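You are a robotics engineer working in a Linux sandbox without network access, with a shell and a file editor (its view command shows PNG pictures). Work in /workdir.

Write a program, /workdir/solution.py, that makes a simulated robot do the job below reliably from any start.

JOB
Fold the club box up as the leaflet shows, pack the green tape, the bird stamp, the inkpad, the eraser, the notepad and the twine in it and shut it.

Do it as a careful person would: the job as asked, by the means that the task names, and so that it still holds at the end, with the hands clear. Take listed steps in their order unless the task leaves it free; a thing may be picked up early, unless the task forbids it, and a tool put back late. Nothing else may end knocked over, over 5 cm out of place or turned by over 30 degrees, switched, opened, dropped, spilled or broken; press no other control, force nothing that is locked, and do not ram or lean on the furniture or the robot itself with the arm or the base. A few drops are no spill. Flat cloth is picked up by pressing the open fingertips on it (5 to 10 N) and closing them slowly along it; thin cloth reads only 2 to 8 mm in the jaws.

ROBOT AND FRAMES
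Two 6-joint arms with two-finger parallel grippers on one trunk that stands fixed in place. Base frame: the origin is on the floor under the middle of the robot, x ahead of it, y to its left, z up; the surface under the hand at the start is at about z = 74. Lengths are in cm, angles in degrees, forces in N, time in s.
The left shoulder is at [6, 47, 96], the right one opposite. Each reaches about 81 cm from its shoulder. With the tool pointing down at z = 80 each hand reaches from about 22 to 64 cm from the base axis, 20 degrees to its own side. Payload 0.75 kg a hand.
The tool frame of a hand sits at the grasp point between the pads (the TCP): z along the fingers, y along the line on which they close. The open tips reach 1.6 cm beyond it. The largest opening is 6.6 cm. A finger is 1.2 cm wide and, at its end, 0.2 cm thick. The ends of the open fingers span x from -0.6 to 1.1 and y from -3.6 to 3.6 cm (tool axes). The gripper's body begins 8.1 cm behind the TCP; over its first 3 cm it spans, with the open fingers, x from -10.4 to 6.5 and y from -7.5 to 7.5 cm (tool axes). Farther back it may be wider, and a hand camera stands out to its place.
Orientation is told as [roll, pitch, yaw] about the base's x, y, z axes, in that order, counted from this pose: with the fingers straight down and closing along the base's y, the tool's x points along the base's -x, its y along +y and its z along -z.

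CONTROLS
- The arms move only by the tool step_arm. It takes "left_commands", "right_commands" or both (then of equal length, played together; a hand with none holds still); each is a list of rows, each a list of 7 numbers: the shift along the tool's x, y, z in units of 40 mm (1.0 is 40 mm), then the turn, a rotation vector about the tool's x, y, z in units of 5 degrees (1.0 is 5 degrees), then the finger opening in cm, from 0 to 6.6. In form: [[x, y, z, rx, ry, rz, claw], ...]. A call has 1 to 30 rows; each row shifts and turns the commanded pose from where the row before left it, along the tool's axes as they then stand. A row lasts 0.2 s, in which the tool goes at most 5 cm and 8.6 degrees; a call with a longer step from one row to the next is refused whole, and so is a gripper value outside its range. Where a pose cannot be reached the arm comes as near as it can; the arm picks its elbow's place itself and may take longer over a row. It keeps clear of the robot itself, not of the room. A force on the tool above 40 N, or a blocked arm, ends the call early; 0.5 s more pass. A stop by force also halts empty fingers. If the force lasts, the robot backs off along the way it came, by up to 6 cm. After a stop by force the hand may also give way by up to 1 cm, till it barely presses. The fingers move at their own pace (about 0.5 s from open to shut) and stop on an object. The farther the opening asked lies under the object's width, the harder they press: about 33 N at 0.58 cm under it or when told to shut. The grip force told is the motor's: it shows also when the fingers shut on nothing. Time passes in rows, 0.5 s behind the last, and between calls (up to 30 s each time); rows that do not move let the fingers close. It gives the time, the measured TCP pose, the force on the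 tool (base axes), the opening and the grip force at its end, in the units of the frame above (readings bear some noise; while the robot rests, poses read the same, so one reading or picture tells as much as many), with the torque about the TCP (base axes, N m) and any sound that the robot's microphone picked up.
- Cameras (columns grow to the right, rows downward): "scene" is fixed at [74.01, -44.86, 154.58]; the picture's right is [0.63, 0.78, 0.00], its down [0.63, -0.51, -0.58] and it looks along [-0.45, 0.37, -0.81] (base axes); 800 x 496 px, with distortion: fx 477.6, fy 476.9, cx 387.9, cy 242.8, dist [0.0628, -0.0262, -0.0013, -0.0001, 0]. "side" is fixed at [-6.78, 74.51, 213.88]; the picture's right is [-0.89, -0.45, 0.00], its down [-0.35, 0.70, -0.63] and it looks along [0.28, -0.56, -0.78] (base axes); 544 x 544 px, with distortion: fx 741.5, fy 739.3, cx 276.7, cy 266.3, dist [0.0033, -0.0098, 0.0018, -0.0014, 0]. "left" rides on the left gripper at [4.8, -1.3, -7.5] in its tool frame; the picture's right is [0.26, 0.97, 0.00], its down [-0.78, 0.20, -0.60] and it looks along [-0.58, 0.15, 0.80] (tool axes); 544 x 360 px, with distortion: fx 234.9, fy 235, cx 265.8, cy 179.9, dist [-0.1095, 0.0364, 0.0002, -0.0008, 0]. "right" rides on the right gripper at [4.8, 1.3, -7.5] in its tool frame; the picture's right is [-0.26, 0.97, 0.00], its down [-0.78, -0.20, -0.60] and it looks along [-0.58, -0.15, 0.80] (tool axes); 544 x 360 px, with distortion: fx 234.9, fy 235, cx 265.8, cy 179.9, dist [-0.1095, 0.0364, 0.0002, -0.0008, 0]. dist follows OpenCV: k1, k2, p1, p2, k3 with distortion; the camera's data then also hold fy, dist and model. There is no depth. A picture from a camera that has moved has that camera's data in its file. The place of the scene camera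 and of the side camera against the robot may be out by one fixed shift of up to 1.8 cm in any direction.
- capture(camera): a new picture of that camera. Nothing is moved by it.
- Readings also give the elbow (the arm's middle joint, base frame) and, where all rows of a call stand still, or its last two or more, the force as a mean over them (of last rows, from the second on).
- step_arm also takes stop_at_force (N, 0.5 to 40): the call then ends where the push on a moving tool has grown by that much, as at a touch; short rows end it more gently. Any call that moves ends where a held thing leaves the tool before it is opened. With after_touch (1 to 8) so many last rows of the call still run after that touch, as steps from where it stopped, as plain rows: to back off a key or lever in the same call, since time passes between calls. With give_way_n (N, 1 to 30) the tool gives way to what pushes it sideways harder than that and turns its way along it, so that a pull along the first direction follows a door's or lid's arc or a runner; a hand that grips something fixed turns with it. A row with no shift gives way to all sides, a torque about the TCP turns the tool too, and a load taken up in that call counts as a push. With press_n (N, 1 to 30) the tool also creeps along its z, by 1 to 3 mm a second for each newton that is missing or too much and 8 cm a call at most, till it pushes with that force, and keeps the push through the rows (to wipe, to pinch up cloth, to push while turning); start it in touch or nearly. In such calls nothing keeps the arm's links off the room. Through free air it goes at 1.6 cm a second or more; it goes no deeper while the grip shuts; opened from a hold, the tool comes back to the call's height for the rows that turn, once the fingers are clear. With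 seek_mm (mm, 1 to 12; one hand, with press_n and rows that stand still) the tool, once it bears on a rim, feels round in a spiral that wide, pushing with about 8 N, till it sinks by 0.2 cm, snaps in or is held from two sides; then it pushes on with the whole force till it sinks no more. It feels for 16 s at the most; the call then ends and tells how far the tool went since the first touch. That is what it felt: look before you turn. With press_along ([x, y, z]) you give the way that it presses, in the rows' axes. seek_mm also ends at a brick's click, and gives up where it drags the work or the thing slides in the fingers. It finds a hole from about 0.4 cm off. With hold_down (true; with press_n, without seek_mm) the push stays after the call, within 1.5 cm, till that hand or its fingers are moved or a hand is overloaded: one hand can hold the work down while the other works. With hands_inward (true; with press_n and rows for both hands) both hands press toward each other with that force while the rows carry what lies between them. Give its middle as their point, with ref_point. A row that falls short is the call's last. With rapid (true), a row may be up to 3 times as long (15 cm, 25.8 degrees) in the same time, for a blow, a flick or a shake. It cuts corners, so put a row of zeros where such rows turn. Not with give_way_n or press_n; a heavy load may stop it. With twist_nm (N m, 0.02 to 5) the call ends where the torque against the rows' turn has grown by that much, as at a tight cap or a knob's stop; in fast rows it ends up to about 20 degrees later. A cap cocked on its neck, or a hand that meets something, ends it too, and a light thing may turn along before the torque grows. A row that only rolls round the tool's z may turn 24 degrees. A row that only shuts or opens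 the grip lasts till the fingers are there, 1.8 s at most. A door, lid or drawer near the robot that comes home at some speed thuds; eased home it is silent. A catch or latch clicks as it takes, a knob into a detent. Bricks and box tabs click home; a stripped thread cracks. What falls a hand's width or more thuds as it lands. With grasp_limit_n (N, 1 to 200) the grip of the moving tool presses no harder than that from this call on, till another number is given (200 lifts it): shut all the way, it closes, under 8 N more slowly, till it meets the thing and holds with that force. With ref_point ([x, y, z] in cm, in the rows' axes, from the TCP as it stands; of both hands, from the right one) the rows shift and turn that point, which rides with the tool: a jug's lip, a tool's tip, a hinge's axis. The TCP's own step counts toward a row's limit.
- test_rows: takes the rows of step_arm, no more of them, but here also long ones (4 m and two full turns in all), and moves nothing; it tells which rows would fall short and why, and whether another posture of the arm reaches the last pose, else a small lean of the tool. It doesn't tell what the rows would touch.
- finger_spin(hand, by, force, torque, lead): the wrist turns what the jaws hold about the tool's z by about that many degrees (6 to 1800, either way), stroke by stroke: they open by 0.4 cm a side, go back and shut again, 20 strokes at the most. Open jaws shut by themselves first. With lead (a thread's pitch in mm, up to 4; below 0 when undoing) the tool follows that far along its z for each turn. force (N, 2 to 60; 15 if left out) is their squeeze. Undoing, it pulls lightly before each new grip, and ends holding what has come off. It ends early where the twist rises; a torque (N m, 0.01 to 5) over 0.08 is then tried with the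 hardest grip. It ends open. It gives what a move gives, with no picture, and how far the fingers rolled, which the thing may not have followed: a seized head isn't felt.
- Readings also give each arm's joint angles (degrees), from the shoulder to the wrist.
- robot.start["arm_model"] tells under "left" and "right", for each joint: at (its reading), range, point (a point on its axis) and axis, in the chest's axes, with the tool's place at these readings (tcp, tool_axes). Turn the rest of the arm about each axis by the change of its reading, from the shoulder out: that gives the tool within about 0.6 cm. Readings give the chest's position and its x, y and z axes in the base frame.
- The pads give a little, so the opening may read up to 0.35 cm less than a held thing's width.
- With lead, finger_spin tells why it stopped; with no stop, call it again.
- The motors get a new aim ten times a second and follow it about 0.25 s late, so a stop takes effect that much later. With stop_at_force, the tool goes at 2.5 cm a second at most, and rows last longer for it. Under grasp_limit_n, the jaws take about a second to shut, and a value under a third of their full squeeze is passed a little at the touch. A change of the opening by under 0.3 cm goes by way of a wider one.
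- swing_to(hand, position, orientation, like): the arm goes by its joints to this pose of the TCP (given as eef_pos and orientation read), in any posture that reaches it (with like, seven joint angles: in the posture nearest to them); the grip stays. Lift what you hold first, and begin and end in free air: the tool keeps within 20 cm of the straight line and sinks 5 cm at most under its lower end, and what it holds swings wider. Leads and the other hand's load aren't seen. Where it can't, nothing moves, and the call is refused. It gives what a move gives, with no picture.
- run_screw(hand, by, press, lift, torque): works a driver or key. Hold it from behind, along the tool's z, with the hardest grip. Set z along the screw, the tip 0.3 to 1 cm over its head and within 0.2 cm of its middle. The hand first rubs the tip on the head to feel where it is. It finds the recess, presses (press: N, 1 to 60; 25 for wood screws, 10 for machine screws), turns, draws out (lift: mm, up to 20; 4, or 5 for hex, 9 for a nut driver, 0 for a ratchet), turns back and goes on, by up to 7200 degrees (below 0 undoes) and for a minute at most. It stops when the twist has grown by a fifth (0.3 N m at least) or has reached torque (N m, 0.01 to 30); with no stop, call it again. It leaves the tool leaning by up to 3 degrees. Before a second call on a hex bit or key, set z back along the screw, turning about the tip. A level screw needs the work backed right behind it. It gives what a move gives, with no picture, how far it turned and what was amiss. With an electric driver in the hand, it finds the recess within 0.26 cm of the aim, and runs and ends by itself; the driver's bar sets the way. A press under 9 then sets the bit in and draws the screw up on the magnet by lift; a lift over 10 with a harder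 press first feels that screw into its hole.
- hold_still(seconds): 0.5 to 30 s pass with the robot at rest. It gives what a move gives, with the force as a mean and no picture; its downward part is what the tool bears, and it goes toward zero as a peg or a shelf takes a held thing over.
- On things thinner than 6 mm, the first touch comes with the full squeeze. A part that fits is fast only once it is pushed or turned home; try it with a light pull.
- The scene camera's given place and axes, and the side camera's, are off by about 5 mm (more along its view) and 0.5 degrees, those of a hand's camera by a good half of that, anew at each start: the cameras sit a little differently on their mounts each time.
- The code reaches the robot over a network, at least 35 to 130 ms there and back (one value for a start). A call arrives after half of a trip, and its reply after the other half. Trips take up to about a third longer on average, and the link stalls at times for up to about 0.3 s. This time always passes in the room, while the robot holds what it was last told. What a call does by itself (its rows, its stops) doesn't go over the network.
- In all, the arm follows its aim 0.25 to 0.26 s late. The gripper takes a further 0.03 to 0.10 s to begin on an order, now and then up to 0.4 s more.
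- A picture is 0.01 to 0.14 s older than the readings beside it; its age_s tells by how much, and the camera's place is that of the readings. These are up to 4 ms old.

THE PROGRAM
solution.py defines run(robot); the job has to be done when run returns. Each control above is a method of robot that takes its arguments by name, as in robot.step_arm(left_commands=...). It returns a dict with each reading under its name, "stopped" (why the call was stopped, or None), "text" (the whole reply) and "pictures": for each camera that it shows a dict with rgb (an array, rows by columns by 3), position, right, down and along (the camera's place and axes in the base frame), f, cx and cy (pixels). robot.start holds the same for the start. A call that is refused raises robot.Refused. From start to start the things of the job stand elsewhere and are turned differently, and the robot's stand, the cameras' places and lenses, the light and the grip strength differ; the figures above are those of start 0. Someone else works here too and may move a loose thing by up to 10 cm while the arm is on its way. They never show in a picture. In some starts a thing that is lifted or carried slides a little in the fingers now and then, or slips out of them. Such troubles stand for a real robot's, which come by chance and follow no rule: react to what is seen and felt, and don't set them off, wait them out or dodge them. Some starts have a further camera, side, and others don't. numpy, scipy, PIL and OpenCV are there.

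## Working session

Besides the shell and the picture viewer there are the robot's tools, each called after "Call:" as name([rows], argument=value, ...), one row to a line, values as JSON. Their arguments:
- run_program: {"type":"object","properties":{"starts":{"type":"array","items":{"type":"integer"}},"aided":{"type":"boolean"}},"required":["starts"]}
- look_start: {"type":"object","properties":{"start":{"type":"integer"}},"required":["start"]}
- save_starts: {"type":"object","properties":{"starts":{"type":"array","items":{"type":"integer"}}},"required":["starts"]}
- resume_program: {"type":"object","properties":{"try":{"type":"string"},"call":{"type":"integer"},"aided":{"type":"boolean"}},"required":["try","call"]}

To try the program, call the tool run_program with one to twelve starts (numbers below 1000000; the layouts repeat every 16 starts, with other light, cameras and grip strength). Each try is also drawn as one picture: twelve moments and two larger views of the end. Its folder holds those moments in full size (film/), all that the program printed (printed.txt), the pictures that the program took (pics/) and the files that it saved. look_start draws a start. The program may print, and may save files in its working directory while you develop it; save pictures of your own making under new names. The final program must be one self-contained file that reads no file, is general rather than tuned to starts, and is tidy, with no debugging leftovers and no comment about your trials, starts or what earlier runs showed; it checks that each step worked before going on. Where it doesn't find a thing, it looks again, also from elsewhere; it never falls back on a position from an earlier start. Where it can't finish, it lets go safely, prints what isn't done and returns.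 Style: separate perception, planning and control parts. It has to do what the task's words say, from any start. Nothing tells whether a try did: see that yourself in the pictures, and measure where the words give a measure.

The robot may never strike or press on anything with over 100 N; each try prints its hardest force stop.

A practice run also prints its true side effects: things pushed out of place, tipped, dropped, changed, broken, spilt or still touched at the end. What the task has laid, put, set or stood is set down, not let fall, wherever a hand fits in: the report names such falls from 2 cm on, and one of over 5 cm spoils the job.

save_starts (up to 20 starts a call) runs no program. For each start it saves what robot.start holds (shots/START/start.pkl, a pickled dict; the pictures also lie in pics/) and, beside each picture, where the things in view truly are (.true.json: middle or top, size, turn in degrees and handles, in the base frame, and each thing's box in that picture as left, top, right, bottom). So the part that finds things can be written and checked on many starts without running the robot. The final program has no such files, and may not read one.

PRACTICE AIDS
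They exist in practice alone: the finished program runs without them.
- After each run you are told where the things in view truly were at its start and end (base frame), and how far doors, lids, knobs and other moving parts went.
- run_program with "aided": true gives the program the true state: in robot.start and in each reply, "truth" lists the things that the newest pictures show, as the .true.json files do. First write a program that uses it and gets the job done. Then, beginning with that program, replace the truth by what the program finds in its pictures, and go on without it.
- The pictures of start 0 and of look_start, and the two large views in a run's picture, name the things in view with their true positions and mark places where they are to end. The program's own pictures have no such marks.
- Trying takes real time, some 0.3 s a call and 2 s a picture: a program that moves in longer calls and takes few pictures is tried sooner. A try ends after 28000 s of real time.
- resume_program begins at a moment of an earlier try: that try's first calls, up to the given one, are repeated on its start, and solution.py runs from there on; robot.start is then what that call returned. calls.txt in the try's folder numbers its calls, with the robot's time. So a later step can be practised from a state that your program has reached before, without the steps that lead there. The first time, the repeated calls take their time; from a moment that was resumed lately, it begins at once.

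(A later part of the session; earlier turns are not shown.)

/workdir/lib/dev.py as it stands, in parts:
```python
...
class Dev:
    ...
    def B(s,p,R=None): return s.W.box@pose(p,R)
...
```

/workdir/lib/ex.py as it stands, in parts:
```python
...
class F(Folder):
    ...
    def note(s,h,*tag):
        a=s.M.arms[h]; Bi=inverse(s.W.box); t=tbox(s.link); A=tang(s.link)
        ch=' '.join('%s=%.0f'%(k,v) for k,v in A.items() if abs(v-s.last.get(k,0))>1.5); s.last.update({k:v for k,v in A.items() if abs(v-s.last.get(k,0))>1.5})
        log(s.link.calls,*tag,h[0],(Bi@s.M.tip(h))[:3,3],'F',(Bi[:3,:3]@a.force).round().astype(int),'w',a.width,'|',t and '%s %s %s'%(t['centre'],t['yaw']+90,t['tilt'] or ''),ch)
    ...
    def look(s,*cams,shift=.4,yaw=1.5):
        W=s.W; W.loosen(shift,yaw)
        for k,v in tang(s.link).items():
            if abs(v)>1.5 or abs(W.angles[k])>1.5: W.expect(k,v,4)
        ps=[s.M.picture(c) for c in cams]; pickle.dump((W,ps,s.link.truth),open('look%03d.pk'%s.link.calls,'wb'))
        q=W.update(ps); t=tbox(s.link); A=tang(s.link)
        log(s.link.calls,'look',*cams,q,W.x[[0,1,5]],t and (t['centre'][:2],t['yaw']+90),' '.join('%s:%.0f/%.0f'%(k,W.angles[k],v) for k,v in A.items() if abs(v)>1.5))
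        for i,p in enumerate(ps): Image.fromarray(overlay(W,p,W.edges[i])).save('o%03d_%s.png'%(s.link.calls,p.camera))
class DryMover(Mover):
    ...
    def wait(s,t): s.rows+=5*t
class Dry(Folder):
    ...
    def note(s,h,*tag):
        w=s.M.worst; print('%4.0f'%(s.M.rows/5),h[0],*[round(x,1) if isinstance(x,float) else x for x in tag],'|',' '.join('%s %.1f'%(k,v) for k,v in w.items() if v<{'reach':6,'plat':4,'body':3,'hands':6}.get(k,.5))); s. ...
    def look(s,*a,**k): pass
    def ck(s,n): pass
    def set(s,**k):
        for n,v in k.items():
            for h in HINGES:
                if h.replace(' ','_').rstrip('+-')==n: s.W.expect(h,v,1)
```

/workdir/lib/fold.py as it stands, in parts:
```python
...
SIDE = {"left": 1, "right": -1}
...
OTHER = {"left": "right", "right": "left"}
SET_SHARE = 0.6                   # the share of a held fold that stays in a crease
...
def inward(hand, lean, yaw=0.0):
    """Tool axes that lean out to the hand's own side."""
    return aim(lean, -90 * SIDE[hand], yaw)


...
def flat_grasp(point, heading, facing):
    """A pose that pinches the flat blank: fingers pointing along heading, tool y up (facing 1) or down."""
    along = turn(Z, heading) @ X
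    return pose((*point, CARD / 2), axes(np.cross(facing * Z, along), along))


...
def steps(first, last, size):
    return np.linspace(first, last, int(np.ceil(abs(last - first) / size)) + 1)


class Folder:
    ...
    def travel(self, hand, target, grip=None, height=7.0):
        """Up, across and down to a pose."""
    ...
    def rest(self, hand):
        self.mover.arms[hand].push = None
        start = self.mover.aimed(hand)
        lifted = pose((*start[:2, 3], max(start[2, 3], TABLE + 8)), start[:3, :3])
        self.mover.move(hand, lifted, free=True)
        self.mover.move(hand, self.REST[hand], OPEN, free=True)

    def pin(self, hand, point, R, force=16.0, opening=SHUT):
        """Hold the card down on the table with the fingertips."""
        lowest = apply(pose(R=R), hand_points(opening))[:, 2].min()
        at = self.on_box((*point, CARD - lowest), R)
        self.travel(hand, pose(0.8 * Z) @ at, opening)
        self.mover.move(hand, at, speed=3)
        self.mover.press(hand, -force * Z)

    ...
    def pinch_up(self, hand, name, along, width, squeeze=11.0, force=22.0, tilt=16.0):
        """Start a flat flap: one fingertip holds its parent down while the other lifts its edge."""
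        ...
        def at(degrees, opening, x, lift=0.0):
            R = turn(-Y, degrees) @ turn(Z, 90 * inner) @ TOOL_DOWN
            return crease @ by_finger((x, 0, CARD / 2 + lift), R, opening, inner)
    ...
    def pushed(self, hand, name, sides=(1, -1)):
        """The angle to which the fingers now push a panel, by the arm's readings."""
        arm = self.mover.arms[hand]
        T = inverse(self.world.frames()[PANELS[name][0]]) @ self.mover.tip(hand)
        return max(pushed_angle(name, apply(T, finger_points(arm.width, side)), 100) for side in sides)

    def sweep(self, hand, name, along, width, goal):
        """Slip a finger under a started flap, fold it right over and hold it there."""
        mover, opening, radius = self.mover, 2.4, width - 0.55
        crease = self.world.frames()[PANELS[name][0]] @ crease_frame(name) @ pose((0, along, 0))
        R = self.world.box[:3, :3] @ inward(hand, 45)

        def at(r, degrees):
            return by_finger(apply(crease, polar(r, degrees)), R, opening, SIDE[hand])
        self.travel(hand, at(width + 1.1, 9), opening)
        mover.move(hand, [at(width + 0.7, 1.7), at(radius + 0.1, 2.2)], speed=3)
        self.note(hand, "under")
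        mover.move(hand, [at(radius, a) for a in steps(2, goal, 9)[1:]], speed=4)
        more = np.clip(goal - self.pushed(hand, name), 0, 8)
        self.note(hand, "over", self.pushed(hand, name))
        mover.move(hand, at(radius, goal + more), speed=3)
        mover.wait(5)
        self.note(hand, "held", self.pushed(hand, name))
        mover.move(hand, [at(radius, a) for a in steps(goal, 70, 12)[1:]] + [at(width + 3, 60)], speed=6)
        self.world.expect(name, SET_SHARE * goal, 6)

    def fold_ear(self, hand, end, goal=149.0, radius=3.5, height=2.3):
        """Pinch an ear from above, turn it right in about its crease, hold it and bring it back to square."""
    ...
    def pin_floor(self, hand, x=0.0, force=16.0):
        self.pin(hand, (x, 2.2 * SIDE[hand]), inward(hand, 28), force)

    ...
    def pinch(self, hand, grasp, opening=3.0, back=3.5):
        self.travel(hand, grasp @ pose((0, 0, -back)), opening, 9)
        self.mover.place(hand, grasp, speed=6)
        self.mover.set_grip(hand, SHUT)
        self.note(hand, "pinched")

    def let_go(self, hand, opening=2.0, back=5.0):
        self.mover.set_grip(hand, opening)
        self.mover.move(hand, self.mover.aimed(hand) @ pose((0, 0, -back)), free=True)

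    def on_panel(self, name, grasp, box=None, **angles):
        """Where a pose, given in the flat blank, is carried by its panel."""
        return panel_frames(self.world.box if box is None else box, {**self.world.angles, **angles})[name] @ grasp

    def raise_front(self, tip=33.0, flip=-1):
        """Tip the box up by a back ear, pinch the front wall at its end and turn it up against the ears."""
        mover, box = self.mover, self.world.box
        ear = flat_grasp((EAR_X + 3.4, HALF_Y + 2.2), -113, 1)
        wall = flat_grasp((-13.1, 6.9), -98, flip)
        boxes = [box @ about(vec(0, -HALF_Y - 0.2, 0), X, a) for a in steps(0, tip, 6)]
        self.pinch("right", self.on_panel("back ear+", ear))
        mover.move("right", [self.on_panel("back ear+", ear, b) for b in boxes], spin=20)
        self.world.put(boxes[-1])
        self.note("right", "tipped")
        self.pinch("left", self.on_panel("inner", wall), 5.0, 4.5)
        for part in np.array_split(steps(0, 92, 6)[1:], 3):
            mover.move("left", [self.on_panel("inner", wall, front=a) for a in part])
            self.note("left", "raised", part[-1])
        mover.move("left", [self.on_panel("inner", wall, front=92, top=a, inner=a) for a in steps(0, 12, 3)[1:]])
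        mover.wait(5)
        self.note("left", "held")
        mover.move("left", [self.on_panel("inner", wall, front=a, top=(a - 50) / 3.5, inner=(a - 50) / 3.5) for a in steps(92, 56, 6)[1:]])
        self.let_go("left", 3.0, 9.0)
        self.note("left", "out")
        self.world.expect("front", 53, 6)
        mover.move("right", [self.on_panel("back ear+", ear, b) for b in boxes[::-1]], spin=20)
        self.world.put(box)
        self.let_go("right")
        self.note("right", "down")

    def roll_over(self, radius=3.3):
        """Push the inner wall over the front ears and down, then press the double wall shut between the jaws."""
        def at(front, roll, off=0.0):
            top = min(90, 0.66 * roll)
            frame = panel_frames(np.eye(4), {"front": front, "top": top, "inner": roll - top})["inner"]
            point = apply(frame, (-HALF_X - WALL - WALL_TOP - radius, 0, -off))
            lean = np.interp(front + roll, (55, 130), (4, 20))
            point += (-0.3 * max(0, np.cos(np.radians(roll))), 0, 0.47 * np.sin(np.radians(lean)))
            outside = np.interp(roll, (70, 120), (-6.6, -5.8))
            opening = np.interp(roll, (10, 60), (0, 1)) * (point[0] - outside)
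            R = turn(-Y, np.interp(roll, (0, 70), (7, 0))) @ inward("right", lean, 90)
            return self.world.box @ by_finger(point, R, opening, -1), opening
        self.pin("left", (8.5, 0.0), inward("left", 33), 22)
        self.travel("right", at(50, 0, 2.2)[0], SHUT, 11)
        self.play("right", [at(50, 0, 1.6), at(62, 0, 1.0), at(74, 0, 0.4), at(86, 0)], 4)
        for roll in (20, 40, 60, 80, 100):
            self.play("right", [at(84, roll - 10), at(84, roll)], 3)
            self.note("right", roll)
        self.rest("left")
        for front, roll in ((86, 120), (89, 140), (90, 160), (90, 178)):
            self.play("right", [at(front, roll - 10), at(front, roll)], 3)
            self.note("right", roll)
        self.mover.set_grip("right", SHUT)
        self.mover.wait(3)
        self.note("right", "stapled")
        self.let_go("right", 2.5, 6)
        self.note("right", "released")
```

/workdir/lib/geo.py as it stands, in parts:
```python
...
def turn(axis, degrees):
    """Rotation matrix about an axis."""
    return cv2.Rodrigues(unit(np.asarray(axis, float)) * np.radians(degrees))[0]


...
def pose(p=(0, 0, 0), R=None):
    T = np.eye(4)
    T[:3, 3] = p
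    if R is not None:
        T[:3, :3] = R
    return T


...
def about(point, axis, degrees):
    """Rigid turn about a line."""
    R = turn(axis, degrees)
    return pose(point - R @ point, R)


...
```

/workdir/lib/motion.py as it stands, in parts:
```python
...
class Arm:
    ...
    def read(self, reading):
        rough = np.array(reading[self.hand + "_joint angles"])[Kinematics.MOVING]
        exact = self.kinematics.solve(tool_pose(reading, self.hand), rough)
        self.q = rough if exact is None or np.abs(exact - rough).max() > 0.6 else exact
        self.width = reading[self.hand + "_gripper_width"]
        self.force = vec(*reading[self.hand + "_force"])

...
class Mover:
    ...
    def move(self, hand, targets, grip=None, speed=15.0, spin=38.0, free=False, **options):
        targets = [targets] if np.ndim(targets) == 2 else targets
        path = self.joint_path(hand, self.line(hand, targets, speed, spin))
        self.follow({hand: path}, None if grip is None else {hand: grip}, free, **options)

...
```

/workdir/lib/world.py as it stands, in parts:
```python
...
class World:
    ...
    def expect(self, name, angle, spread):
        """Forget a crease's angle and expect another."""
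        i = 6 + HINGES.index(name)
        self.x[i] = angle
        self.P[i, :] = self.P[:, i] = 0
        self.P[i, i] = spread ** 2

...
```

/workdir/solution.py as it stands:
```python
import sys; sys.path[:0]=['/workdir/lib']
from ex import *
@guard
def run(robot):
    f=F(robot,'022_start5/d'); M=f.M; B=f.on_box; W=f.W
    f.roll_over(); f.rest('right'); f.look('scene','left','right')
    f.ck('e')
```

```bash
cd /workdir; cat lib/world.py lib/vision.py; cat runs/017_start5/solution.py runs/018_start5/solution.py runs/022_start5/solution.py; cat util.py show.py t12.py
```

```text
from vision import *
from kin import *

HANDS = ("left", "right")


class World:
    """What is known of the box, its creases and the errors of arms and cameras, with covariance."""
    BOX, ANGLES = slice(0, 6), slice(6, 20)
    ERRORS = {"left": slice(20, 38), "right": slice(38, 56), "scene": slice(56, 62), "side": slice(62, 68)}
    ARM_SPREAD = [1.0, 1.0, 1.0, 3.0, 2.0, 3.5] + [0.25] * 3 + [0.3] * 3 + [0.06] * 3 + [0.35] * 3
    CAMERA_SPREAD = [1.1] * 3 + [0.5] * 3
    PICTURE_SPREAD = vec(0.04, 0.04, 0.04, 0.12, 0.12, 0.12)

    def __init__(self, start):
        chest = vec(*start["chest position"])
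        self.kinematics = {h: Kinematics(start["arm_model"][h], chest) for h in HANDS}
        self.x = np.zeros(68)
        self.x[2] = TABLE
        spread = [2, 2, 0.01, 0.03, 0.03, 5] + [0.05] * len(HINGES) + 2 * self.ARM_SPREAD + 2 * self.CAMERA_SPREAD
        self.P = np.diag(np.square(spread, dtype=float))
        self.mount, self.shift = {}, {}

    def set_mount(self, hand, picture, reading):
        self.mount[hand] = inverse(tool_pose(reading, hand) @ TIP) @ picture.stated
        self.shift[hand], quality = mount_shift(picture, self.mount[hand], reading[hand + "_gripper_width"])
        return quality

    @property
    def box(self):
        return self.box_pose(self.x)

    @staticmethod
    def box_pose(x):
        return pose(x[:3], turn(Z, x[5]) @ turn(Y, x[4]) @ turn(X, x[3]))

    @property
    def angles(self):
        return dict(zip(HINGES, self.x[self.ANGLES]))

    def frames(self, x=None):
        x = self.x if x is None else x
        return panel_frames(self.box_pose(x), dict(zip(HINGES, x[self.ANGLES])))

    def expect(self, name, angle, spread):
        """Forget a crease's angle and expect another."""
        i = 6 + HINGES.index(name)
        self.x[i] = angle
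        self.P[i, :] = self.P[:, i] = 0
        self.P[i, i] = spread ** 2

    def put(self, box):
        """Note that the box has been moved to a pose."""
        self.x[:3] = box[:3, 3]
        self.x[3:6] = Rot.from_matrix(box[:3, :3]).as_euler("xyz", degrees=True)

    def loosen(self, shift=0.0, yaw=0.0, angles=None):
        """Allow for the box and its creases having moved."""
        for i, spread in ((0, shift), (1, shift), (5, yaw)):
            self.P[i, i] += spread ** 2
        for name, spread in (angles or {}).items():
            self.P[(6 + HINGES.index(name),) * 2] += spread ** 2

    def _corrections(self, hand, x):
        e = x[self.ERRORS[hand]]
        middle = vec(35, 0, TABLE)
        R = from_rotvec(e[9:12])
        return e[:6], pose(e[6:9] + middle - R @ middle, R), TIP @ pose(e[12:15], from_rotvec(e[15:18]))

    def tip(self, hand, q, x=None):
        """The true pose of the fingertips at these joint readings."""
        offsets, before, after = self._corrections(hand, self.x if x is None else x)
        return before @ self.kinematics[hand].forward(q + offsets)[0] @ after

    def joints_for(self, hand, tip, q):
        """The joint readings at which the fingertips truly have this pose; None if out of reach."""
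        offsets, before, after = self._corrections(hand, self.x)
        solved = self.kinematics[hand].solve(inverse(before) @ tip @ inverse(after), q + offsets)
        return None if solved is None else solved - offsets

    def attach(self, picture, q=None):
        """Note the arm's posture in a hand camera's picture."""
        if picture.camera in HANDS:
            stated_tool = picture.stated @ inverse(TIP @ self.mount[picture.camera])
            solved = self.kinematics[picture.camera].solve(stated_tool, q)
            picture.q = q if solved is None else solved

    def camera_pose(self, picture, x=None):
        x = self.x if x is None else x
        name = picture.camera
        if name in HANDS:
            return self.tip(name, picture.q, x) @ pose(self.shift[name]) @ self.mount[name]
        e = x[self.ERRORS[name]]
        return pose(picture.stated[:3, 3] + e[:3], from_rotvec(e[3:]) @ picture.stated[:3, :3])

    @staticmethod
    def _twists(function, x, indices):
        """Spatial velocity of a pose per unit of each of these state entries."""
        back, twists = inverse(function(x)), []
        for i in indices:
            moved = x.copy()
            moved[i] += 1e-3
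            D = (function(moved) @ back - np.eye(4)) / 1e-3
            twists.append([*D[:3, 3], D[2, 1], D[0, 2], D[1, 0]])
        return np.array(twists)

    def _linearise(self, picture, x, own):
        """The seen edges of a picture, and how they shift with the state and the picture's own error."""
        def camera(state, error=own):
            return self.camera_pose(picture, state) @ pose(error[:3], from_rotvec(error[3:]))
        frames = self.frames(x)
        edges = Edges(picture, camera(x), frames)
        wrench = np.hstack([edges.gradient, np.cross(edges.points, edges.gradient)])
        J = np.zeros((len(wrench), len(x)))
        J[:, :6] = wrench @ self._twists(self.box_pose, x, range(6)).T
        for i, name in enumerate(HINGES):
            parent, point, axis, _ = PANELS[name]
            w = np.radians(frames[parent][:3, :3] @ axis)
            twist = np.r_[np.cross(apply(frames[parent], vec(*point, CARD / 2)), w), w]
            J[:, 6 + i] = (wrench @ twist) * np.isin(edges.panel, CARRIED[name])
        errors = self.ERRORS[picture.camera]
        J[:, errors] = -wrench @ self._twists(camera, x, range(errors.start, errors.stop)).T
        return edges, J, -wrench @ self._twists(lambda error: camera(x, error), own, range(6)).T

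    def update(self, pictures, start=None):
        """Fit the state to the box's edges in these pictures. Returns the share of edges found."""
        size, count = len(self.x), len(pictures)
        prior = np.r_[self.x, np.zeros(6 * count)]
        covariance = np.zeros((len(prior),) * 2)
        covariance[:size, :size] = self.P
        covariance[size:, size:] = np.diag(np.tile(self.PICTURE_SPREAD ** 2, count))
        information = np.linalg.inv(covariance)
        state = prior.copy()
        if start is not None:
            state[:size] = start
        for limit in (40, 28, 20, 14, 9, 6, 4, 3, 2.5, 2.5):
            rows, misses, scales, report = [], [], [], []
            for k, picture in enumerate(pictures):
                own = slice(size + 6 * k, size + 6 * k + 6)
                edges, J_state, J_own = self._linearise(picture, state[:size], state[own])
                J = np.zeros((len(J_state), len(state)))
                J[:, :size], J[:, own] = J_state, J_own
                reach = np.clip(2.5 * np.sqrt(((J @ covariance) * J).sum(1)), 2.5, limit)
                offsets = np.arange(-limit, limit + 0.01, 0.5)
                strength, visible = edges.strengths(picture, offsets)
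                score = np.minimum(strength, 2 + 0.2 * strength) * np.exp(-0.7 * (offsets / reach[:, None]) ** 2)
                score[:, 1:-1] *= (strength[:, 1:-1] >= strength[:, :-2]) & (strength[:, 1:-1] >= strength[:, 2:])
                score *= (np.abs(offsets) <= reach[:, None]) & (strength > 1)
                best = score[:, 1:-1].argmax(1) + 1
                row = np.arange(len(best))
                a, b, c = (strength[row, best + d] for d in (-1, 0, 1))
                miss = offsets[best] + 0.25 * np.clip((a - c) / (a - 2 * b + c - 1e-9), -1, 1)
                found = score[row, best] > 0
                weight = np.where(edges.silhouette, 1.0, 0.6)[found] / 1.3
                rows.append(J[found] * weight[:, None])
                misses.append(miss[found] * weight)
                scales.append(np.maximum(0.7, reach[found] / 4) * weight)
                edges.visible, edges.found = visible[:, len(offsets) // 2], found & (np.abs(miss) < 1.5)
                report.append(edges)
            J, miss, scale = np.vstack(rows), np.concatenate(misses), np.concatenate(scales)
            step = np.zeros(len(state))
            for _ in range(6):
                weight = 1 / (1 + ((miss - J @ step) / scale) ** 2) / np.maximum(1, scale)
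                H = information + J.T @ (J * weight[:, None])
                step = np.linalg.solve(H, J.T @ (weight * miss) + information @ (prior - state))
            state += step
        self.x, self.P = state[:size], np.linalg.inv(H)[:size, :size]
        self.P = (self.P + self.P.T) / 2
        self.edges = report
        return sum(e.found.sum() for e in report) / max(1, sum((e.visible | e.found).sum() for e in report))
from scipy.ndimage import gaussian_filter1d, map_coordinates
from scipy.optimize import least_squares
from card import *

# ---------------------------------------------------------------------------------------------
# Perception: pictures
# ---------------------------------------------------------------------------------------------
TABLE = 74.0
TIP = pose((0.6, 0.0, 1.6))       # the middle of the fingertips in the robot's tool frame


class Picture:
    """One camera picture with its lens, its stated pose and its colour measures."""

    def __init__(self, camera, data):
        self.camera = camera
        self.rgb = np.asarray(data["rgb"])
        self.height, self.width = self.rgb.shape[:2]
        self.f = vec(data["f"], data.get("fy", data["f"]))
        self.centre = vec(data["cx"], data["cy"])
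        self.dist = np.array(data.get("dist", np.zeros(5)), float)
        u, _, vt = np.linalg.svd(np.stack([data["right"], data["down"], data["along"]], 1))
        self.stated = pose(data["position"], u @ vt)
        self.log = np.log(cv2.GaussianBlur(self.rgb.astype(np.float32), (0, 0), 0.6) + 6)
        red, green, blue = np.moveaxis(self.log, 2, 0)
        self.pink = (red - green) + 0.45 * (blue - green)
        self.light = self.log.mean(2)
        self.red = red
        wood = (red > np.log(70)) & (blue - green < -0.22) & (red - green > 0.03) & (red - green < 0.45)
        known = wood.mean() > 0.02
        self.pink_limit = (np.median(self.pink[wood]) if known else -0.02) + 0.125
        self.dark = np.percentile(red, 90) + np.log(0.33)

    def project(self, camera_pose, points):
        """Pixels of world points; NaN for those behind the camera or far outside its view."""
        local = apply(inverse(camera_pose), points)
        depth = np.where(local[..., 2] > 0.3, local[..., 2], np.nan)
        x, y = local[..., 0] / depth, local[..., 1] / depth
        r2 = x * x + y * y
        r2 = np.where(r2 < 1.6 * ((self.width ** 2 + self.height ** 2) / 4 / self.f[0] ** 2), r2, np.nan)
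        k1, k2, p1, p2, k3 = self.dist
        k = 1 + r2 * (k1 + r2 * (k2 + r2 * k3))
        bent = np.stack([x * k + 2 * p1 * x * y + p2 * (r2 + 2 * x * x),
                         y * k + p1 * (r2 + 2 * y * y) + 2 * p2 * x * y], -1)
        return bent * self.f + self.centre

    def holds(self, pixels, margin=3):
        return ((pixels[..., 0] >= margin) & (pixels[..., 0] < self.width - margin)
                & (pixels[..., 1] >= margin) & (pixels[..., 1] < self.height - margin))

    @staticmethod
    def sample(image, pixels):
        pixels = np.nan_to_num(pixels, nan=-1.0)
        return map_coordinates(image, [pixels[..., 1], pixels[..., 0]], order=1, mode="nearest")

    def normals(self, camera_pose, points, along, outward):
        """Pixels of edge points and the unit normals of the edges in the picture."""
        pixels = self.project(camera_pose, points)
        t = self.project(camera_pose, points + 0.02 * along) - pixels
        n = np.stack([t[:, 1], -t[:, 0]], 1)
        n /= np.linalg.norm(n, axis=1)[:, None] + 1e-12
        side = ((self.project(camera_pose, points + 0.02 * outward) - pixels) * n).sum(1)
        return pixels, n * np.where(side < 0, -1, 1)[:, None]


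def finger_edges(opening):
    """Points, directions and outward sides of the fingertips' edges, in the tip frame."""
    rows = []
    for s in (1, -1):
        y = s * opening / 2
        rows += [((x, y, 0), X, (0, -s, 1)) for x in np.linspace(-0.28, 0.29, 5)]
        far, near = vec(-0.356, s * 0.097, -1), vec(0.203, s * 0.426, -1)
        for t in np.linspace(0.3, 3, 8):
            rows.append((vec(-0.47, y, 0) + t * far, far, (-1, -0.5 * s, 0)))
            rows.append((vec(0.48, y + s * 0.32, 0) + t * near, near, (1, 0.2 * s, 0)))
    return [np.array(column, float) for column in zip(*rows)]


def mount_shift(picture, mount, opening):
    """How far a hand's camera sits from its stated place, from where it sees its own fingers."""
    points, along, outward = finger_edges(opening)
    shift = np.zeros(3)
    for reach in (16, 8, 4, 3):
        pixels, n = picture.normals(pose(shift) @ mount, points, along, outward)
        s = np.arange(-reach - 2, reach + 2.01, 0.25)
        profile = np.exp(picture.sample(picture.light, pixels[:, None] + s[:, None] * n[:, None]))
        slope = 4 * gaussian_filter1d(profile, 2, order=1, axis=1)
        found = pixels + s[slope.argmax(1)][:, None] * n
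        good = slope.max(1) > 6

        def misfit(x):
            return np.r_[((picture.project(pose(x) @ mount, points) - found) * n).sum(1) * good, x / 0.6]
        shift = least_squares(misfit, shift, loss="cauchy", f_scale=reach / 6).x
    return shift, float(np.mean(good & (np.abs(misfit(shift)[:len(good)]) < 1)))


def first_hits(frames, origin, points):
    """The nearest panel on each ray from origin through a point, and its distance in ray lengths."""
    best, nearest = np.full(len(points), -1), np.full(len(points), np.inf)
    for index, name in enumerate(NAMES):
        back = inverse(frames[name])
        o = apply(back, origin)
        d = apply(back, points) - o
        t = (CARD / 2 - o[2]) / np.where(np.abs(d[:, 2]) > 1e-9, d[:, 2], 1e-9)
        spot = o[:2] + t[:, None] * d[:, :2]
        outline = OUTLINES[name]
        near = np.flatnonzero((t > 0) & (t < nearest) & (spot >= outline[:, :2].min(0)).all(1)
                              & (spot <= outline[:, :2].max(0)).all(1))
        hit = near[inside(outline, spot[near])]
        if index == 0:
            for slot in SLOTS:
                hit = hit[~inside(np.array(slot), spot[hit])]
        best[hit], nearest[hit] = index, t[hit]
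    return best, nearest


class Edges:
    """The edges of the box that a camera sees, as sample points with their picture normals."""

    def __init__(self, picture, camera_pose, frames, subset=None):
        index = np.arange(len(EDGE_PANEL)) if subset is None else subset
        panel, beyond = EDGE_PANEL[index], EDGE_BEYOND[index]
        T = np.array([frames[name] for name in NAMES])
        points = np.einsum("nij,nj->ni", T[panel, :3, :3], EDGE_POINT[index]) + T[panel, :3, 3]
        outward = np.einsum("nij,nj->ni", T[panel, :3, :3], EDGE_NORMAL[index])
        face = T[panel, :3, 2]
        along = np.cross(outward, face)
        origin = camera_pose[:3, 3]
        distance = np.linalg.norm(points - origin, axis=1)
        ray = (points - origin) / distance[:, None]
        facing = -(ray * face).sum(1)
        across = np.cross(along, ray)
        across *= (np.sign((across * outward).sum(1)) / (np.linalg.norm(across, axis=1) + 1e-9))[:, None]
        probe = across * np.maximum(2.0 * distance / picture.f[0], 0.1)[:, None]
        hits, depths = first_hits(frames, origin, np.vstack([points - probe, points + probe]))
        inner, outer = np.split(hits, 2)
        behind = (np.split(depths, 2)[1] - 1) * distance
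        fold = np.abs((face * T[outer, :3, 2]).sum(1)) < 0.95
        self.silhouette = outer < 0
        seen = (inner == panel) & (np.abs(facing) > 0.08) & (
            self.silhouette | ((outer == beyond) & fold) | ((outer != beyond) & (behind > 0.4)))
        points = points + face * (np.sign(facing) * CARD / 2)[:, None]
        points += outward * np.where((beyond >= 0) & (outer != beyond), CARD / 2, 0.0)[:, None]
        pixels, normals = picture.normals(camera_pose, points, along, across)
        seen &= picture.holds(pixels) & np.isfinite(normals).all(1)
        self.index, self.panel, self.points = index[seen], panel[seen], points[seen]
        self.pixels, self.normals, self.silhouette = pixels[seen], normals[seen], self.silhouette[seen]
        self.gradient = np.stack([((picture.project(camera_pose, self.points + 0.01 * axis) - self.pixels)
                                   * self.normals).sum(1) / 0.01 for axis in np.eye(3)], 1)
        self.gradient = np.nan_to_num(self.gradient)

    def strengths(self, picture, offsets):
        """How much each place along each normal looks like that edge, and whether it can be seen."""
        s = np.r_[offsets[0] - 0.5 * np.arange(8, 0, -1), offsets, offsets[-1] + 0.5 * np.arange(1, 9)]
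        places = self.pixels[:, None] + s[:, None] * self.normals[:, None]
        pink, light, red = (picture.sample(image, places) for image in (picture.pink, picture.light, picture.red))
        clear = (red > picture.dark) & picture.holds(places, 1)
        inner, middle, outer = np.s_[:, 3:-13], np.s_[:, 8:-8], np.s_[:, 13:-3]
        card_inside, card_outside = pink[inner] > picture.pink_limit, pink[outer] > picture.pink_limit
        colour_step = -2 * gaussian_filter1d(pink, 1.5, order=1, axis=1)[middle] / 0.035
        light_step = np.abs(2 * gaussian_filter1d(light, 1.5, order=1, axis=1))[middle] / 0.02
        strength = np.where(self.silhouette[:, None], colour_step * (card_inside & ~card_outside),
                            light_step * (card_inside & card_outside))
        visible = clear[inner] & clear[outer]
        return strength * visible, visible
import sys; sys.path[:0]=['/workdir/lib']
from ex import *
@guard
def run(robot):
    f=F(robot); M=f.M; B=f.on_box; W=f.W
    M.move('right',f.REST['right'],free=True)
    for T in (B((-3,10,10),aim(30,-70,-60)),B((-1,8,4),aim(35,-70,0))):
        M.move('left',T,free=True); f.look('left',shift=0,yaw=0)
    f.rest('left')
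    for T in (B((0,-12,10),aim(10,60,0)),B((-2,-14,5),aim(0,0,50)),B((0,-11,5),aim(0,0,0))):
        M.move('right',T,free=True); f.look('right',shift=0,yaw=0)
    f.slide('right',f.WORK_POSE); f.note('right','slid'); f.look('right','scene')
    f.ck('a')
    f.pinch_up('right','side-',0,4.53); f.note('right','up'); f.look('right')
    f.travel('right',B((0,-17,7),inward('right',45)))
    f.pin_floor('left'); f.note('left','pin'); f.sweep('right','side-',0,4.53,137); f.note('right','out'); f.rest('right'); f.rest('left')
    f.look('scene','left')
    f.pinch_up('left','side+',0,4.53); f.note('left','up'); f.look('left')
    f.travel('left',B((0,17,7),inward('left',45))); f.pin_floor('right');f.note('right','pin'); f.sweep('left','side+',0,4.53,137); f.note('left','out')
    f.rest('right'); f.look('scene','left','right')
    f.ck('b')
    f.pin_floor('right',3)
    f.fold_ear('left',-1); f.note('left','out'); f.look('scene','left')
import sys; sys.path[:0]=['/workdir/lib']
from ex import *
@guard
def run(robot):
    f=F(robot,'017_start5/b'); M=f.M; B=f.on_box; W=f.W
    for h,e in (('left',-1),('right',-1),('right',1),('left',1)):
        o=OTHER[h]; f.rest(h); f.rest(o)
        f.pin(o,(12,-4*SIDE[h]) if e<0 else (-9.5,-5*SIDE[h]),inward(o,25),10); f.note(o,'pin'); f.fold_ear(h,e); f.note(h,'out')
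        f.rest(h); f.rest(o); f.look('scene',h)
    f.ck('c')
import sys; sys.path[:0]=['/workdir/lib']
from ex import *
@guard
def run(robot):
    f=F(robot,'018_start5/c'); M=f.M; B=f.on_box; W=f.W
    f.raise_front(); f.rest('right'); f.rest('left'); f.look('scene','left','right')
    f.ck('d')
    f.roll_over(); f.rest('right'); f.look('scene','left','right')
    f.ck('e')
import numpy as np, cv2, pickle, json
from PIL import Image
def load(s): return pickle.load(open(f'/workdir/shots/{s}/start.pkl','rb'))
def truth(s):
    d={}
    import glob
    for f in glob.glob(f'/workdir/shots/{s}/pics/*.true.json'):
        for t in json.load(open(f))['things']: d.setdefault(t['name'],t)
    return d
def proj(p,P):
    P=np.asarray(P,float); d=P-np.asarray(p['position'])
    x=d@np.asarray(p['right']); y=d@np.asarray(p['down']); z=d@np.asarray(p['along'])
    x=x/z;y=y/z; k1,k2,p1,p2,k3=p['dist']; r2=x*x+y*y; k=1+k1*r2+k2*r2*r2+k3*r2**3
    xd=x*k+2*p1*x*y+p2*(r2+2*x*x); yd=y*k+p1*(r2+2*y*y)+2*p2*x*y
    return np.stack([p['f']*xd+p['cx'],p['fy']*yd+p['cy']],-1)
def ortho(p,x0,x1,y0,y1,z=74,s=15):
    xs=np.arange(x1,x0,-1/s); ys=np.arange(y1,y0,-1/s)
    X,Y=np.meshgrid(xs,ys,indexing='ij')
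    uv=proj(p,np.stack([X,Y,np.full_like(X,z)],-1)).astype(np.float32)
    return cv2.remap(p['rgb'],uv[...,0],uv[...,1],cv2.INTER_CUBIC)
def save(n,a): Image.fromarray(np.ascontiguousarray(a)).save('/workdir/v/'+n+'.png')
def grid(ims,cols):
    h=max(i.shape[0] for i in ims); w=max(i.shape[1] for i in ims)
    rows=(len(ims)+cols-1)//cols
    G=np.zeros((rows*h,cols*w,3),np.uint8)
    for k,i in enumerate(ims): G[k//cols*h:k//cols*h+i.shape[0],k%cols*w:k%cols*w+i.shape[1]]=i
    return G
import sys,glob
from util import *
# show.py rundir cols scale pattern...
d=sys.argv[1]; cols=int(sys.argv[2]); k=float(sys.argv[3]); ims=[]
for pat in sys.argv[4:]:
    crop=None
    if '@' in pat: pat,c=pat.split('@'); crop=list(map(int,c.split(',')))
    for f in sorted(glob.glob('runs/%s/%s'%(d,pat))):
        a=np.array(Image.open(f).convert('RGB'))
        if crop: a=a[crop[1]:crop[3],crop[0]:crop[2]]
        elif 'left' in f or 'right' in f: a=a[::-1,::-1]
        s=k*544/a.shape[1]; a=cv2.resize(np.ascontiguousarray(a),None,fx=s,fy=s,interpolation=cv2.INTER_AREA if s<1 else cv2.INTER_CUBIC)
        cv2.putText(a,f.split('/')[-1][:-4],(4,14),0,.5,(0,255,255),1); ims.append(a)
save('a',grid(ims,cols))
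import sys; sys.path[:0]=['lib']
from ex import *
for flip in (-1,):
  try:
    f=Dry(pose((35.1,-6.1,74),turn(Z,-5))); f.set(side=81,front_ear=87,back_ear=87); f.rest('left'); f.rest('right'); f.M.worst={}
    old=f.note
    def note(h,*t): old(h,*t); print('        ',f.M.arms[h].q.round(),f.M.tip(h)[:3,0],f.M.tip(h)[:3,2])

    f.raise_front(flip=flip)
  except Trouble as e: print(e)
```

View /workdir/start0/pics/000_scene.png

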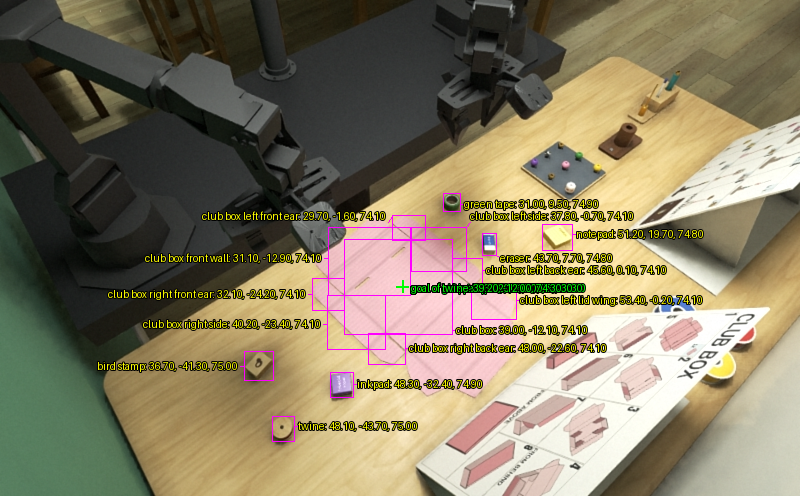

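```bash
cd /workdir; python - <<'E'
import re
s=open('lib/fold.py').read()
old=s[s.index("        more = np.clip(goal - self.pushed"):s.index("        mover.wait(5)\n        self.note(hand, \"held\", self.pushed")]
new='''        aimed = goal
        for _ in range(4):
            short = goal - self.pushed(hand, name)
            self.note(hand, "over", goal - short)
            if short < 0.7 or np.linalg.norm(mover.arms[hand].force) > 30:
                break
            aimed += min(6.0, 1.3 * short)
            mover.move(hand, at(radius, aimed), speed=3)
'''
s=s.replace(old,new)
open('lib/fold.py','w').write(s)
E
cat > solution.py <<'E'
import sys; sys.path[:0]=['/workdir/lib']
from ex import *
@guard
def run(robot):
    f=F(robot,'017_start5/a'); M=f.M; B=f.on_box; W=f.W
    f.pinch_up('right','side-',0,4.53); f.note('right','up'); f.look('right')
    f.travel('right',B((0,-17,7),inward('right',45)))
    f.pin_floor('left'); f.note('left','pin'); f.sweep('right','side-',0,4.53,152); f.note('right','out'); f.rest('right'); f.rest('left')
    f.look('scene','left')
    f.pinch_up('left','side+',0,4.53); f.note('left','up'); f.look('left')
    f.travel('left',B((0,17,7),inward('left',45))); f.pin_floor('right');f.note('right','pin'); f.sweep('left','side+',0,4.53,152); f.note('left','out')
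    f.rest('right'); f.look('scene','left','right')
    f.ck('b')
E
```

```text
(no output)
```

Call:
resume_program(try="017_start5", call=22, aided=true)

```text
start 5: the program ran to its end; ended at 157 s after 67 calls; force stops 0; side effects: none; picture: runs/024_start5/film.png
truly, at the start (base frame, cm): club box middle [34.8, -8.9, 74.1], turned -97.0 degrees; green tape middle [51.4, 9.8, 74.9], turned 176.0 degrees; club box inside top [34.9, -8.9, 74.3], turned -97.0 degrees; bird stamp middle [48.2, -32.4, 75.0], turned -174.0 degrees; inkpad middle [33.7, -33.4, 74.9], turned -136.0 degrees; eraser middle [32.4, 21.2, 74.8], turned -60.0 degrees; notepad middle [61.3, 8.1, 74.8], turned -108.0 degrees; twine middle [30.8, -27.5, 75.0], turned -108.0 degrees; club box left side middle [36.1, 2.4, 74.1], turned to 0.0 degrees (shut 90.0, open 0.0); club box left front ear middle [28.0, 3.4, 74.1], turned to -0.0 degrees (shut 90.0, open 0.0); club box right back ear middle [41.2, -21.2, 74.1], turned to 0.0 degrees (shut 90.0, open 0.0); club box left back ear middle [43.9, 1.5, 74.1], turned to 0.0 degrees (shut 90.0, open 0.0); club box right lid wing middle [49.0, -21.0, 74.1], turned to 0.0 degrees (shut 90.0, open 0.0); club box right side middle [33.4, -20.3, 74.1], turned to 0.0 degrees (shut 90.0, open 0.0); club box front wall middle [26.9, -8.0, 74.1], turned to -0.0 degrees (shut 90.0, open 0.0); club box wall top middle [24.3, -7.7, 74.1], turned to -0.0 degrees (shut 90.0, open 0.0)
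truly, at the end (base frame, cm): club box middle [36.0, -6.0, 74.1], turned -95.0 degrees; green tape middle [51.4, 9.8, 74.9], turned 176.0 degrees; club box inside top [36.2, -6.0, 74.3], turned -95.0 degrees; bird stamp middle [48.2, -32.4, 75.0], turned -174.0 degrees; inkpad middle [33.7, -33.4, 74.9], turned -136.0 degrees; eraser middle [32.4, 21.2, 74.8], turned -60.0 degrees; notepad middle [61.3, 8.1, 74.8], turned -108.0 degrees; twine middle [30.8, -27.5, 75.0], turned -108.0 degrees; club box left side middle [36.8, 3.0, 76.4], turned to 92.9 degrees (shut 90.0, open 0.0); club box left back ear middle [44.2, 4.0, 76.5], turned to -39.9 degrees (shut 90.0, open 0.0); club box left front ear middle [29.5, 5.5, 76.5], turned to -39.9 degrees (shut 90.0, open 0.0); club box back wall middle [43.9, -6.7, 74.2], turned to 0.0 degrees (shut 90.0, open 0.0); club box front wall middle [28.1, -5.3, 74.2], turned to 0.1 degrees (shut 90.0, open 0.0); club box left lid wing middle [52.4, 3.0, 74.2], turned to 0.0 degrees (shut 90.0, open 0.0); club box wall top middle [25.5, -5.0, 74.2], turned to -0.1 degrees (shut 90.0, open 0.0); club box inner wall middle [23.0, -4.8, 74.2], turned to -0.1 degrees (shut 90.0, open 0.0)
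truly, parts that move: club box left side turns from 90 (shut) to 0 (open) degrees: 0 at the start, 0 to 159.1 on the way, 92.9 at the end; club box left front ear turns from 90 (shut) to 0 (open) degrees: -0 at the start, -73.3 to -0 on the way, -39.9 at the end; club box right back ear turns from 90 (shut) to 0 (open) degrees: 0 at the start, -50.6 to 0.2 on the way, -24.4 at the end; club box left back ear turns from 90 (shut) to 0 (open) degrees: 0 at the start, -73.3 to 0.3 on the way, -39.9 at the end; club box right lid wing turns from 90 (shut) to 0 (open) degrees: 0 at the start, 0 to 0.1 on the way, 0.1 at the end; club box right side turns from 90 (shut) to 0 (open) degrees: 0 at the start, 0 to 152.3 on the way, 87.8 at the end; club box front wall turns from 90 (shut) to 0 (open) degrees: -0 at the start, -0 to 0.2 on the way, 0.1 at the end; club box wall top turns from 90 (shut) to 0 (open) degrees: -0 at the start, -0.1 to -0 on the way, -0.1 at the end
```

```bash
cd /workdir; cat runs/024*/log.txt
```

```text
27 pressed r [ -0.11 -10.76   0.08] F [ 2  4 24] w 6.55 | [35.9, -5.9, 74.1] -5.0  
28 squeezed r [ -0.13 -10.77   0.07] F [ 0  2 26] w 5.95 | [35.9, -6.2, 74.1] -5.0  
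30 lifted r [ -0.12 -10.56   1.02] F [-6 -9 26] w 5.78 | [35.9, -6.2, 74.1] -5.0  side-=25
32 up r [ -0.12 -10.81   5.21] F [ 4  6 -4] w 6.6 | [36.0, -5.9, 74.1] -5.0  side-=8
33 look right 0.78 [35.95 -5.77 -5.04] ([36.0, -5.9], -5.0) side-:9/8
42 pin l [-0.02  2.15  0.3 ] F [ 7 -7 14] w 0.0 | [36.0, -5.9, 74.1] -5.0  
47 under r [ -0.08 -12.38   0.95] F [-4 -6  7] w 2.38 | [36.0, -5.8, 74.1] -5.0  
48 over 147.19 r [ 0.06 -5.17  3.1 ] F [-10 -22  21] w 2.4 | [36.0, -5.6, 74.1] -5.0  side-=145 back ear-=-19 front ear-=-19
49 held 154.85 r [ 0.07 -4.86  2.73] F [ -4 -11   8] w 2.4 | [36.1, -5.6, 74.1] -4.0  side-=152 back ear-=-51 front ear-=-51
50 out r [  0.04 -11.96   7.55] F [ 5  4 -6] w 2.38 | [36.1, -5.6, 74.1] -4.0  side-=88 back ear-=-24 front ear-=-24
56 look scene left 0.83 [35.91 -5.29 -4.55] ([35.9, -5.4], -4.0) side-:91/88 front ear-:-24/-24
61 pressed l [ 0.01 10.76  0.09] F [ 3 -3 24] w 6.55 | [36.0, -5.6, 74.1] -4.0  
62 squeezed l [-0.03 10.55  0.08] F [-1 -1 23] w 5.9 | [35.9, -5.4, 74.1] -4.0  
64 lifted l [-0.02 10.34  1.03] F [-11  15  24] w 5.72 | [36.0, -5.5, 74.1] -4.0  side+=25
66 up l [ 0.27 10.8   5.15] F [ 8 -9 -2] w 6.6 | [36.0, -5.7, 74.2] -4.0  side+=8
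67 look left 0.77 [35.89 -5.66 -4.56] ([36.0, -5.7], -4.0) side+:8/8
74 pin r [-0.13 -2.26  0.23] F [ 5  6 15] w 0.0 | [36.0, -5.7, 74.1] -4.0  
79 under l [ 0.11 12.58  0.99] F [-6  9  8] w 2.38 | [36.0, -5.7, 74.1] -4.0  
80 over 143.71 l [0.35 5.28 3.3 ] F [-13  20  17] w 2.38 | [36.0, -5.9, 74.1] -5.0  side+=144 back ear+=-16 front ear+=-16
81 over 149.33 l [0.39 5.07 3.02] F [-14  19  18] w 2.38 | [36.0, -5.9, 74.1] -5.0  side+=149 back ear+=-33 front ear+=-33
82 over 156.17 l [0.4  4.88 2.63] F [-10  14  12] w 2.35 | [36.1, -5.9, 74.1] -5.0  side+=156 back ear+=-59 front ear+=-59
83 held 159.43 l [0.4  4.74 2.47] F [-8 12  9] w 2.38 | [36.1, -5.9, 74.1] -5.0  side+=159 back ear+=-73 front ear+=-73
84 out l [ 0.19 12.04  7.68] F [ 6 -5 -4] w 2.38 | [36.1, -5.9, 74.1] -5.0  side+=93 back ear+=-40 front ear+=-40
89 look scene left right 0.8 [35.96 -6.1  -5.02] ([36.0, -6.0], -5.0) side+:93/93 back ear+:-40/-40 front ear+:-43/-40
CK b 89
```

```bash
cd /workdir; python - <<'E'
s=open('lib/fold.py').read()
old=s[s.index("        aimed = goal\n"):s.index("        mover.wait(5)\n        self.note(hand, \"held\", self.pushed")]
new='''        more = np.clip(goal - self.pushed(hand, name), 0, 6)
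        self.note(hand, "over", self.pushed(hand, name))
        mover.move(hand, at(radius, goal + more), speed=3)
'''
s=s.replace(old,new)
old=s[s.index("    def raise_front"):s.index("    def roll_over")]
new='''    def raise_front(self, tip=33.0, flip=-1, heading=-98, low=38, roll=126):
        """Tip the box up by a back ear, pinch the inner wall at its end, turn the front wall up and roll its top in."""
        mover, box = self.mover, self.world.box
        ear = flat_grasp((EAR_X + 3.4, HALF_Y + 2.2), -113, 1)
        wall = flat_grasp((-13.0, 7.2), heading, flip)
        boxes = [box @ about(vec(0, -HALF_Y - 0.2, 0), X, a) for a in steps(0, tip, 6)]

        def fold(*keys):
            for first, last in zip(keys, keys[1:]):
                count = int(np.abs(np.subtract(last, first)).max() / 6) + 2
                way = np.linspace(first, last, count)[1:]
                mover.move("left", [self.on_panel("inner", wall, front=a, top=b / 2, inner=b / 2) for a, b in way])
                self.world.expect("front", last[0], 3)
                self.world.expect("top", last[1] / 2, 8)
                self.world.expect("inner", last[1] / 2, 8)
                self.note("left", *last)
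        self.pinch("right", self.on_panel("back ear+", ear))
        mover.move("right", [self.on_panel("back ear+", ear, b) for b in boxes], spin=20)
        self.world.put(boxes[-1])
        self.note("right", "tipped")
        self.pinch("left", self.on_panel("inner", wall), 5.0, 4.5)
        fold((0, 0), (45, 0), (91, 0))
        mover.wait(4)
        fold((91, 0), (70, 30), (55, 65), (45, 95), (low, roll))
        mover.wait(5)
        self.note("left", "held")
        fold((low, roll), (52, SET_SHARE * roll))
        self.let_go("left", 1.6, 8.0)
        self.note("left", "out")
        mover.move("right", [self.on_panel("back ear+", ear, b) for b in boxes[::-1]], spin=20)
        self.world.put(box)
        self.let_go("right")
        self.note("right", "down")

'''
s=s.replace(old,new)
open('lib/fold.py','w').write(s)
E
cat > t12.py <<'E'
import sys; sys.path[:0]=['lib']
from ex import *
for flip,hd in ((-1,-98),(1,-98),(-1,-90),(1,-90)):
  print(flip,hd)
  try:
    f=Dry(pose((35.5,-6.0,74),turn(Z,-3))); f.set(side=84,front_ear=87,back_ear=87); f.rest('left'); f.rest('right'); f.M.worst={}
    old=f.note
    def note(h,*t): print(f.M.arms[h].q.round(),end=''); old(h,*t)
    f.note=note
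    f.raise_front(flip=flip,heading=hd)
  except Trouble as e: print(e)
E
python t12.py
```

```text
-1 -98
[ 49.  51.  64.  14.  53. -48.]  13 r pinched | back ear+ 0.0
[  38.   32.   99.   73.   38. -109.]  16 r tipped | back ear+ 0.0
[ 55.  29. 116. 104.  40. -44.]  22 l pinched | plat 3.1 inner 0.0
[ 55.  28. 112. 107.  41.   2.]  24 l 45 0 | plat 3.3 inner 0.0
[ 52.  29. 106. 109.  38.  48.]  26 l 91 0 | inner 0.0
[ 54.  28. 110. 114.  37.  52.]  32 l 70 30 | top 0.4 inner 0.0
[ 56.  27. 112. 121.  34.  66.]  34 l 55 65 | front 0.1 top 0.0 inner 0.0
[ 57.  27. 114. 125.  32.  83.]  36 l 45 95 | plat 3.5 front 0.2 top 0.1 inner 0.0
[ 58.  26. 114. 126.  28. 106.]  37 l 38 126 | plat 3.0 front 0.0 top 0.3 inner 0.0 front ear+ 0.5
[ 58.  26. 114. 126.  28. 106.]  42 l held | 
[ 56.  27. 113. 122.  33.  73.]  45 l 52 75.6 | plat 3.0 front 0.5 inner 0.0 side+ 0.5 front ear+ 0.4
[ 50.  14. 126. 115.  37.  76.]  47 l out | plat 3.7 side+ 0.2 front ear+ 0.3
[ 48.  44.  68.  14.  56. -48.]  52 r down | floor 0.0 back 0.0 side+ 0.0 back ear+ 0.0
1 -98
[ 49.  51.  64.  14.  53. -48.]  13 r pinched | back ear+ 0.0
[  38.   32.   99.   73.   38. -109.]  16 r tipped | back ear+ 0.0
the left hand cannot reach [27.   9.9 86.5]
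-1 -90
[ 49.  51.  64.  14.  53. -48.]  13 r pinched | back ear+ 0.0
[  38.   32.   99.   73.   38. -109.]  16 r tipped | back ear+ 0.0
[ 58.  27. 121. 121.  34. -57.]  22 l pinched | plat 2.2 inner 0.0
[ 58.  24. 113. 106.  30.   6.]  24 l 45 0 | plat 2.2 inner 0.0
[ 54.  28. 103.  90.  32.  66.]  26 l 91 0 | inner 0.0
[ 55.  26. 106.  94.  31.  72.]  32 l 70 30 | inner 0.0
[ 55.  26. 107.  97.  31.  89.]  34 l 55 65 | front 0.5 top 0.2 inner 0.0
[ 55.  27. 109.  99.  32. 106.]  36 l 45 95 | top 0.3 inner 0.0 side+ 0.4
[ 54.  27. 110. 102.  32. 127.]  37 l 38 126 | front 0.2 inner 0.0 side+ 0.3 front ear+ 0.2
[ 54.  27. 110. 102.  32. 127.]  42 l held | 
[ 55.  26. 108.  98.  31.  96.]  45 l 52 75.6 | inner 0.0 side+ 0.2 front ear+ 0.2
[ 48.  14. 118.  89.  36. 100.]  47 l out | side+ 0.2 front ear+ 0.2
[ 48.  44.  68.  14.  56. -48.]  52 r down | hands 5.1 floor 0.0 back 0.0 side+ 0.0 back ear+ 0.0
1 -90
[ 49.  51.  64.  14.  53. -48.]  13 r pinched | back ear+ 0.0
[  38.   32.   99.   73.   38. -109.]  16 r tipped | back ear+ 0.0
the left hand cannot reach [26.9 10.4 86.6]
```

```bash
cd /workdir; sed -i 's/heading=-98, low=38, roll=126/heading=-95, low=37, roll=120/; s/flat_grasp((-13.0, 7.2), heading, flip)/flat_grasp((-13.15, 7.3), heading, flip)/' lib/fold.py
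cat > solution.py <<'E'
import sys; sys.path[:0]=['/workdir/lib']
from ex import *
@guard
def run(robot):
    f=F(robot,'017_start5/a'); M=f.M; B=f.on_box; W=f.W
    f.pinch_up('right','side-',0,4.53); f.look('right')
    f.travel('right',B((0,-17,7),inward('right',45)))
    f.pin_floor('left'); f.sweep('right','side-',0,4.53,143); f.note('right','out'); f.rest('right'); f.rest('left')
    f.look('scene','left')
    f.pinch_up('left','side+',0,4.53); f.look('left')
    f.travel('left',B((0,17,7),inward('left',45))); f.pin_floor('right'); f.sweep('left','side+',0,4.53,143); f.note('left','out')
    f.rest('right'); f.look('scene','left','right')
    f.ck('b')
    note=f.note; f.note=lambda *a:None
    for h,e in (('left',-1),('right',-1),('right',1),('left',1)):
        o=OTHER[h]; f.rest(h); f.rest(o)
        f.pin(o,(12,-4*SIDE[h]) if e<0 else (-9.5,-5*SIDE[h]),inward(o,25),10); f.fold_ear(h,e); note(h,'out')
        f.rest(h); f.rest(o); f.look('scene',h)
    f.ck('c'); f.note=note
    f.raise_front(); f.rest('right'); f.rest('left'); f.look('scene','left','right')
    f.ck('d')
E
```

```text
(no output)
```

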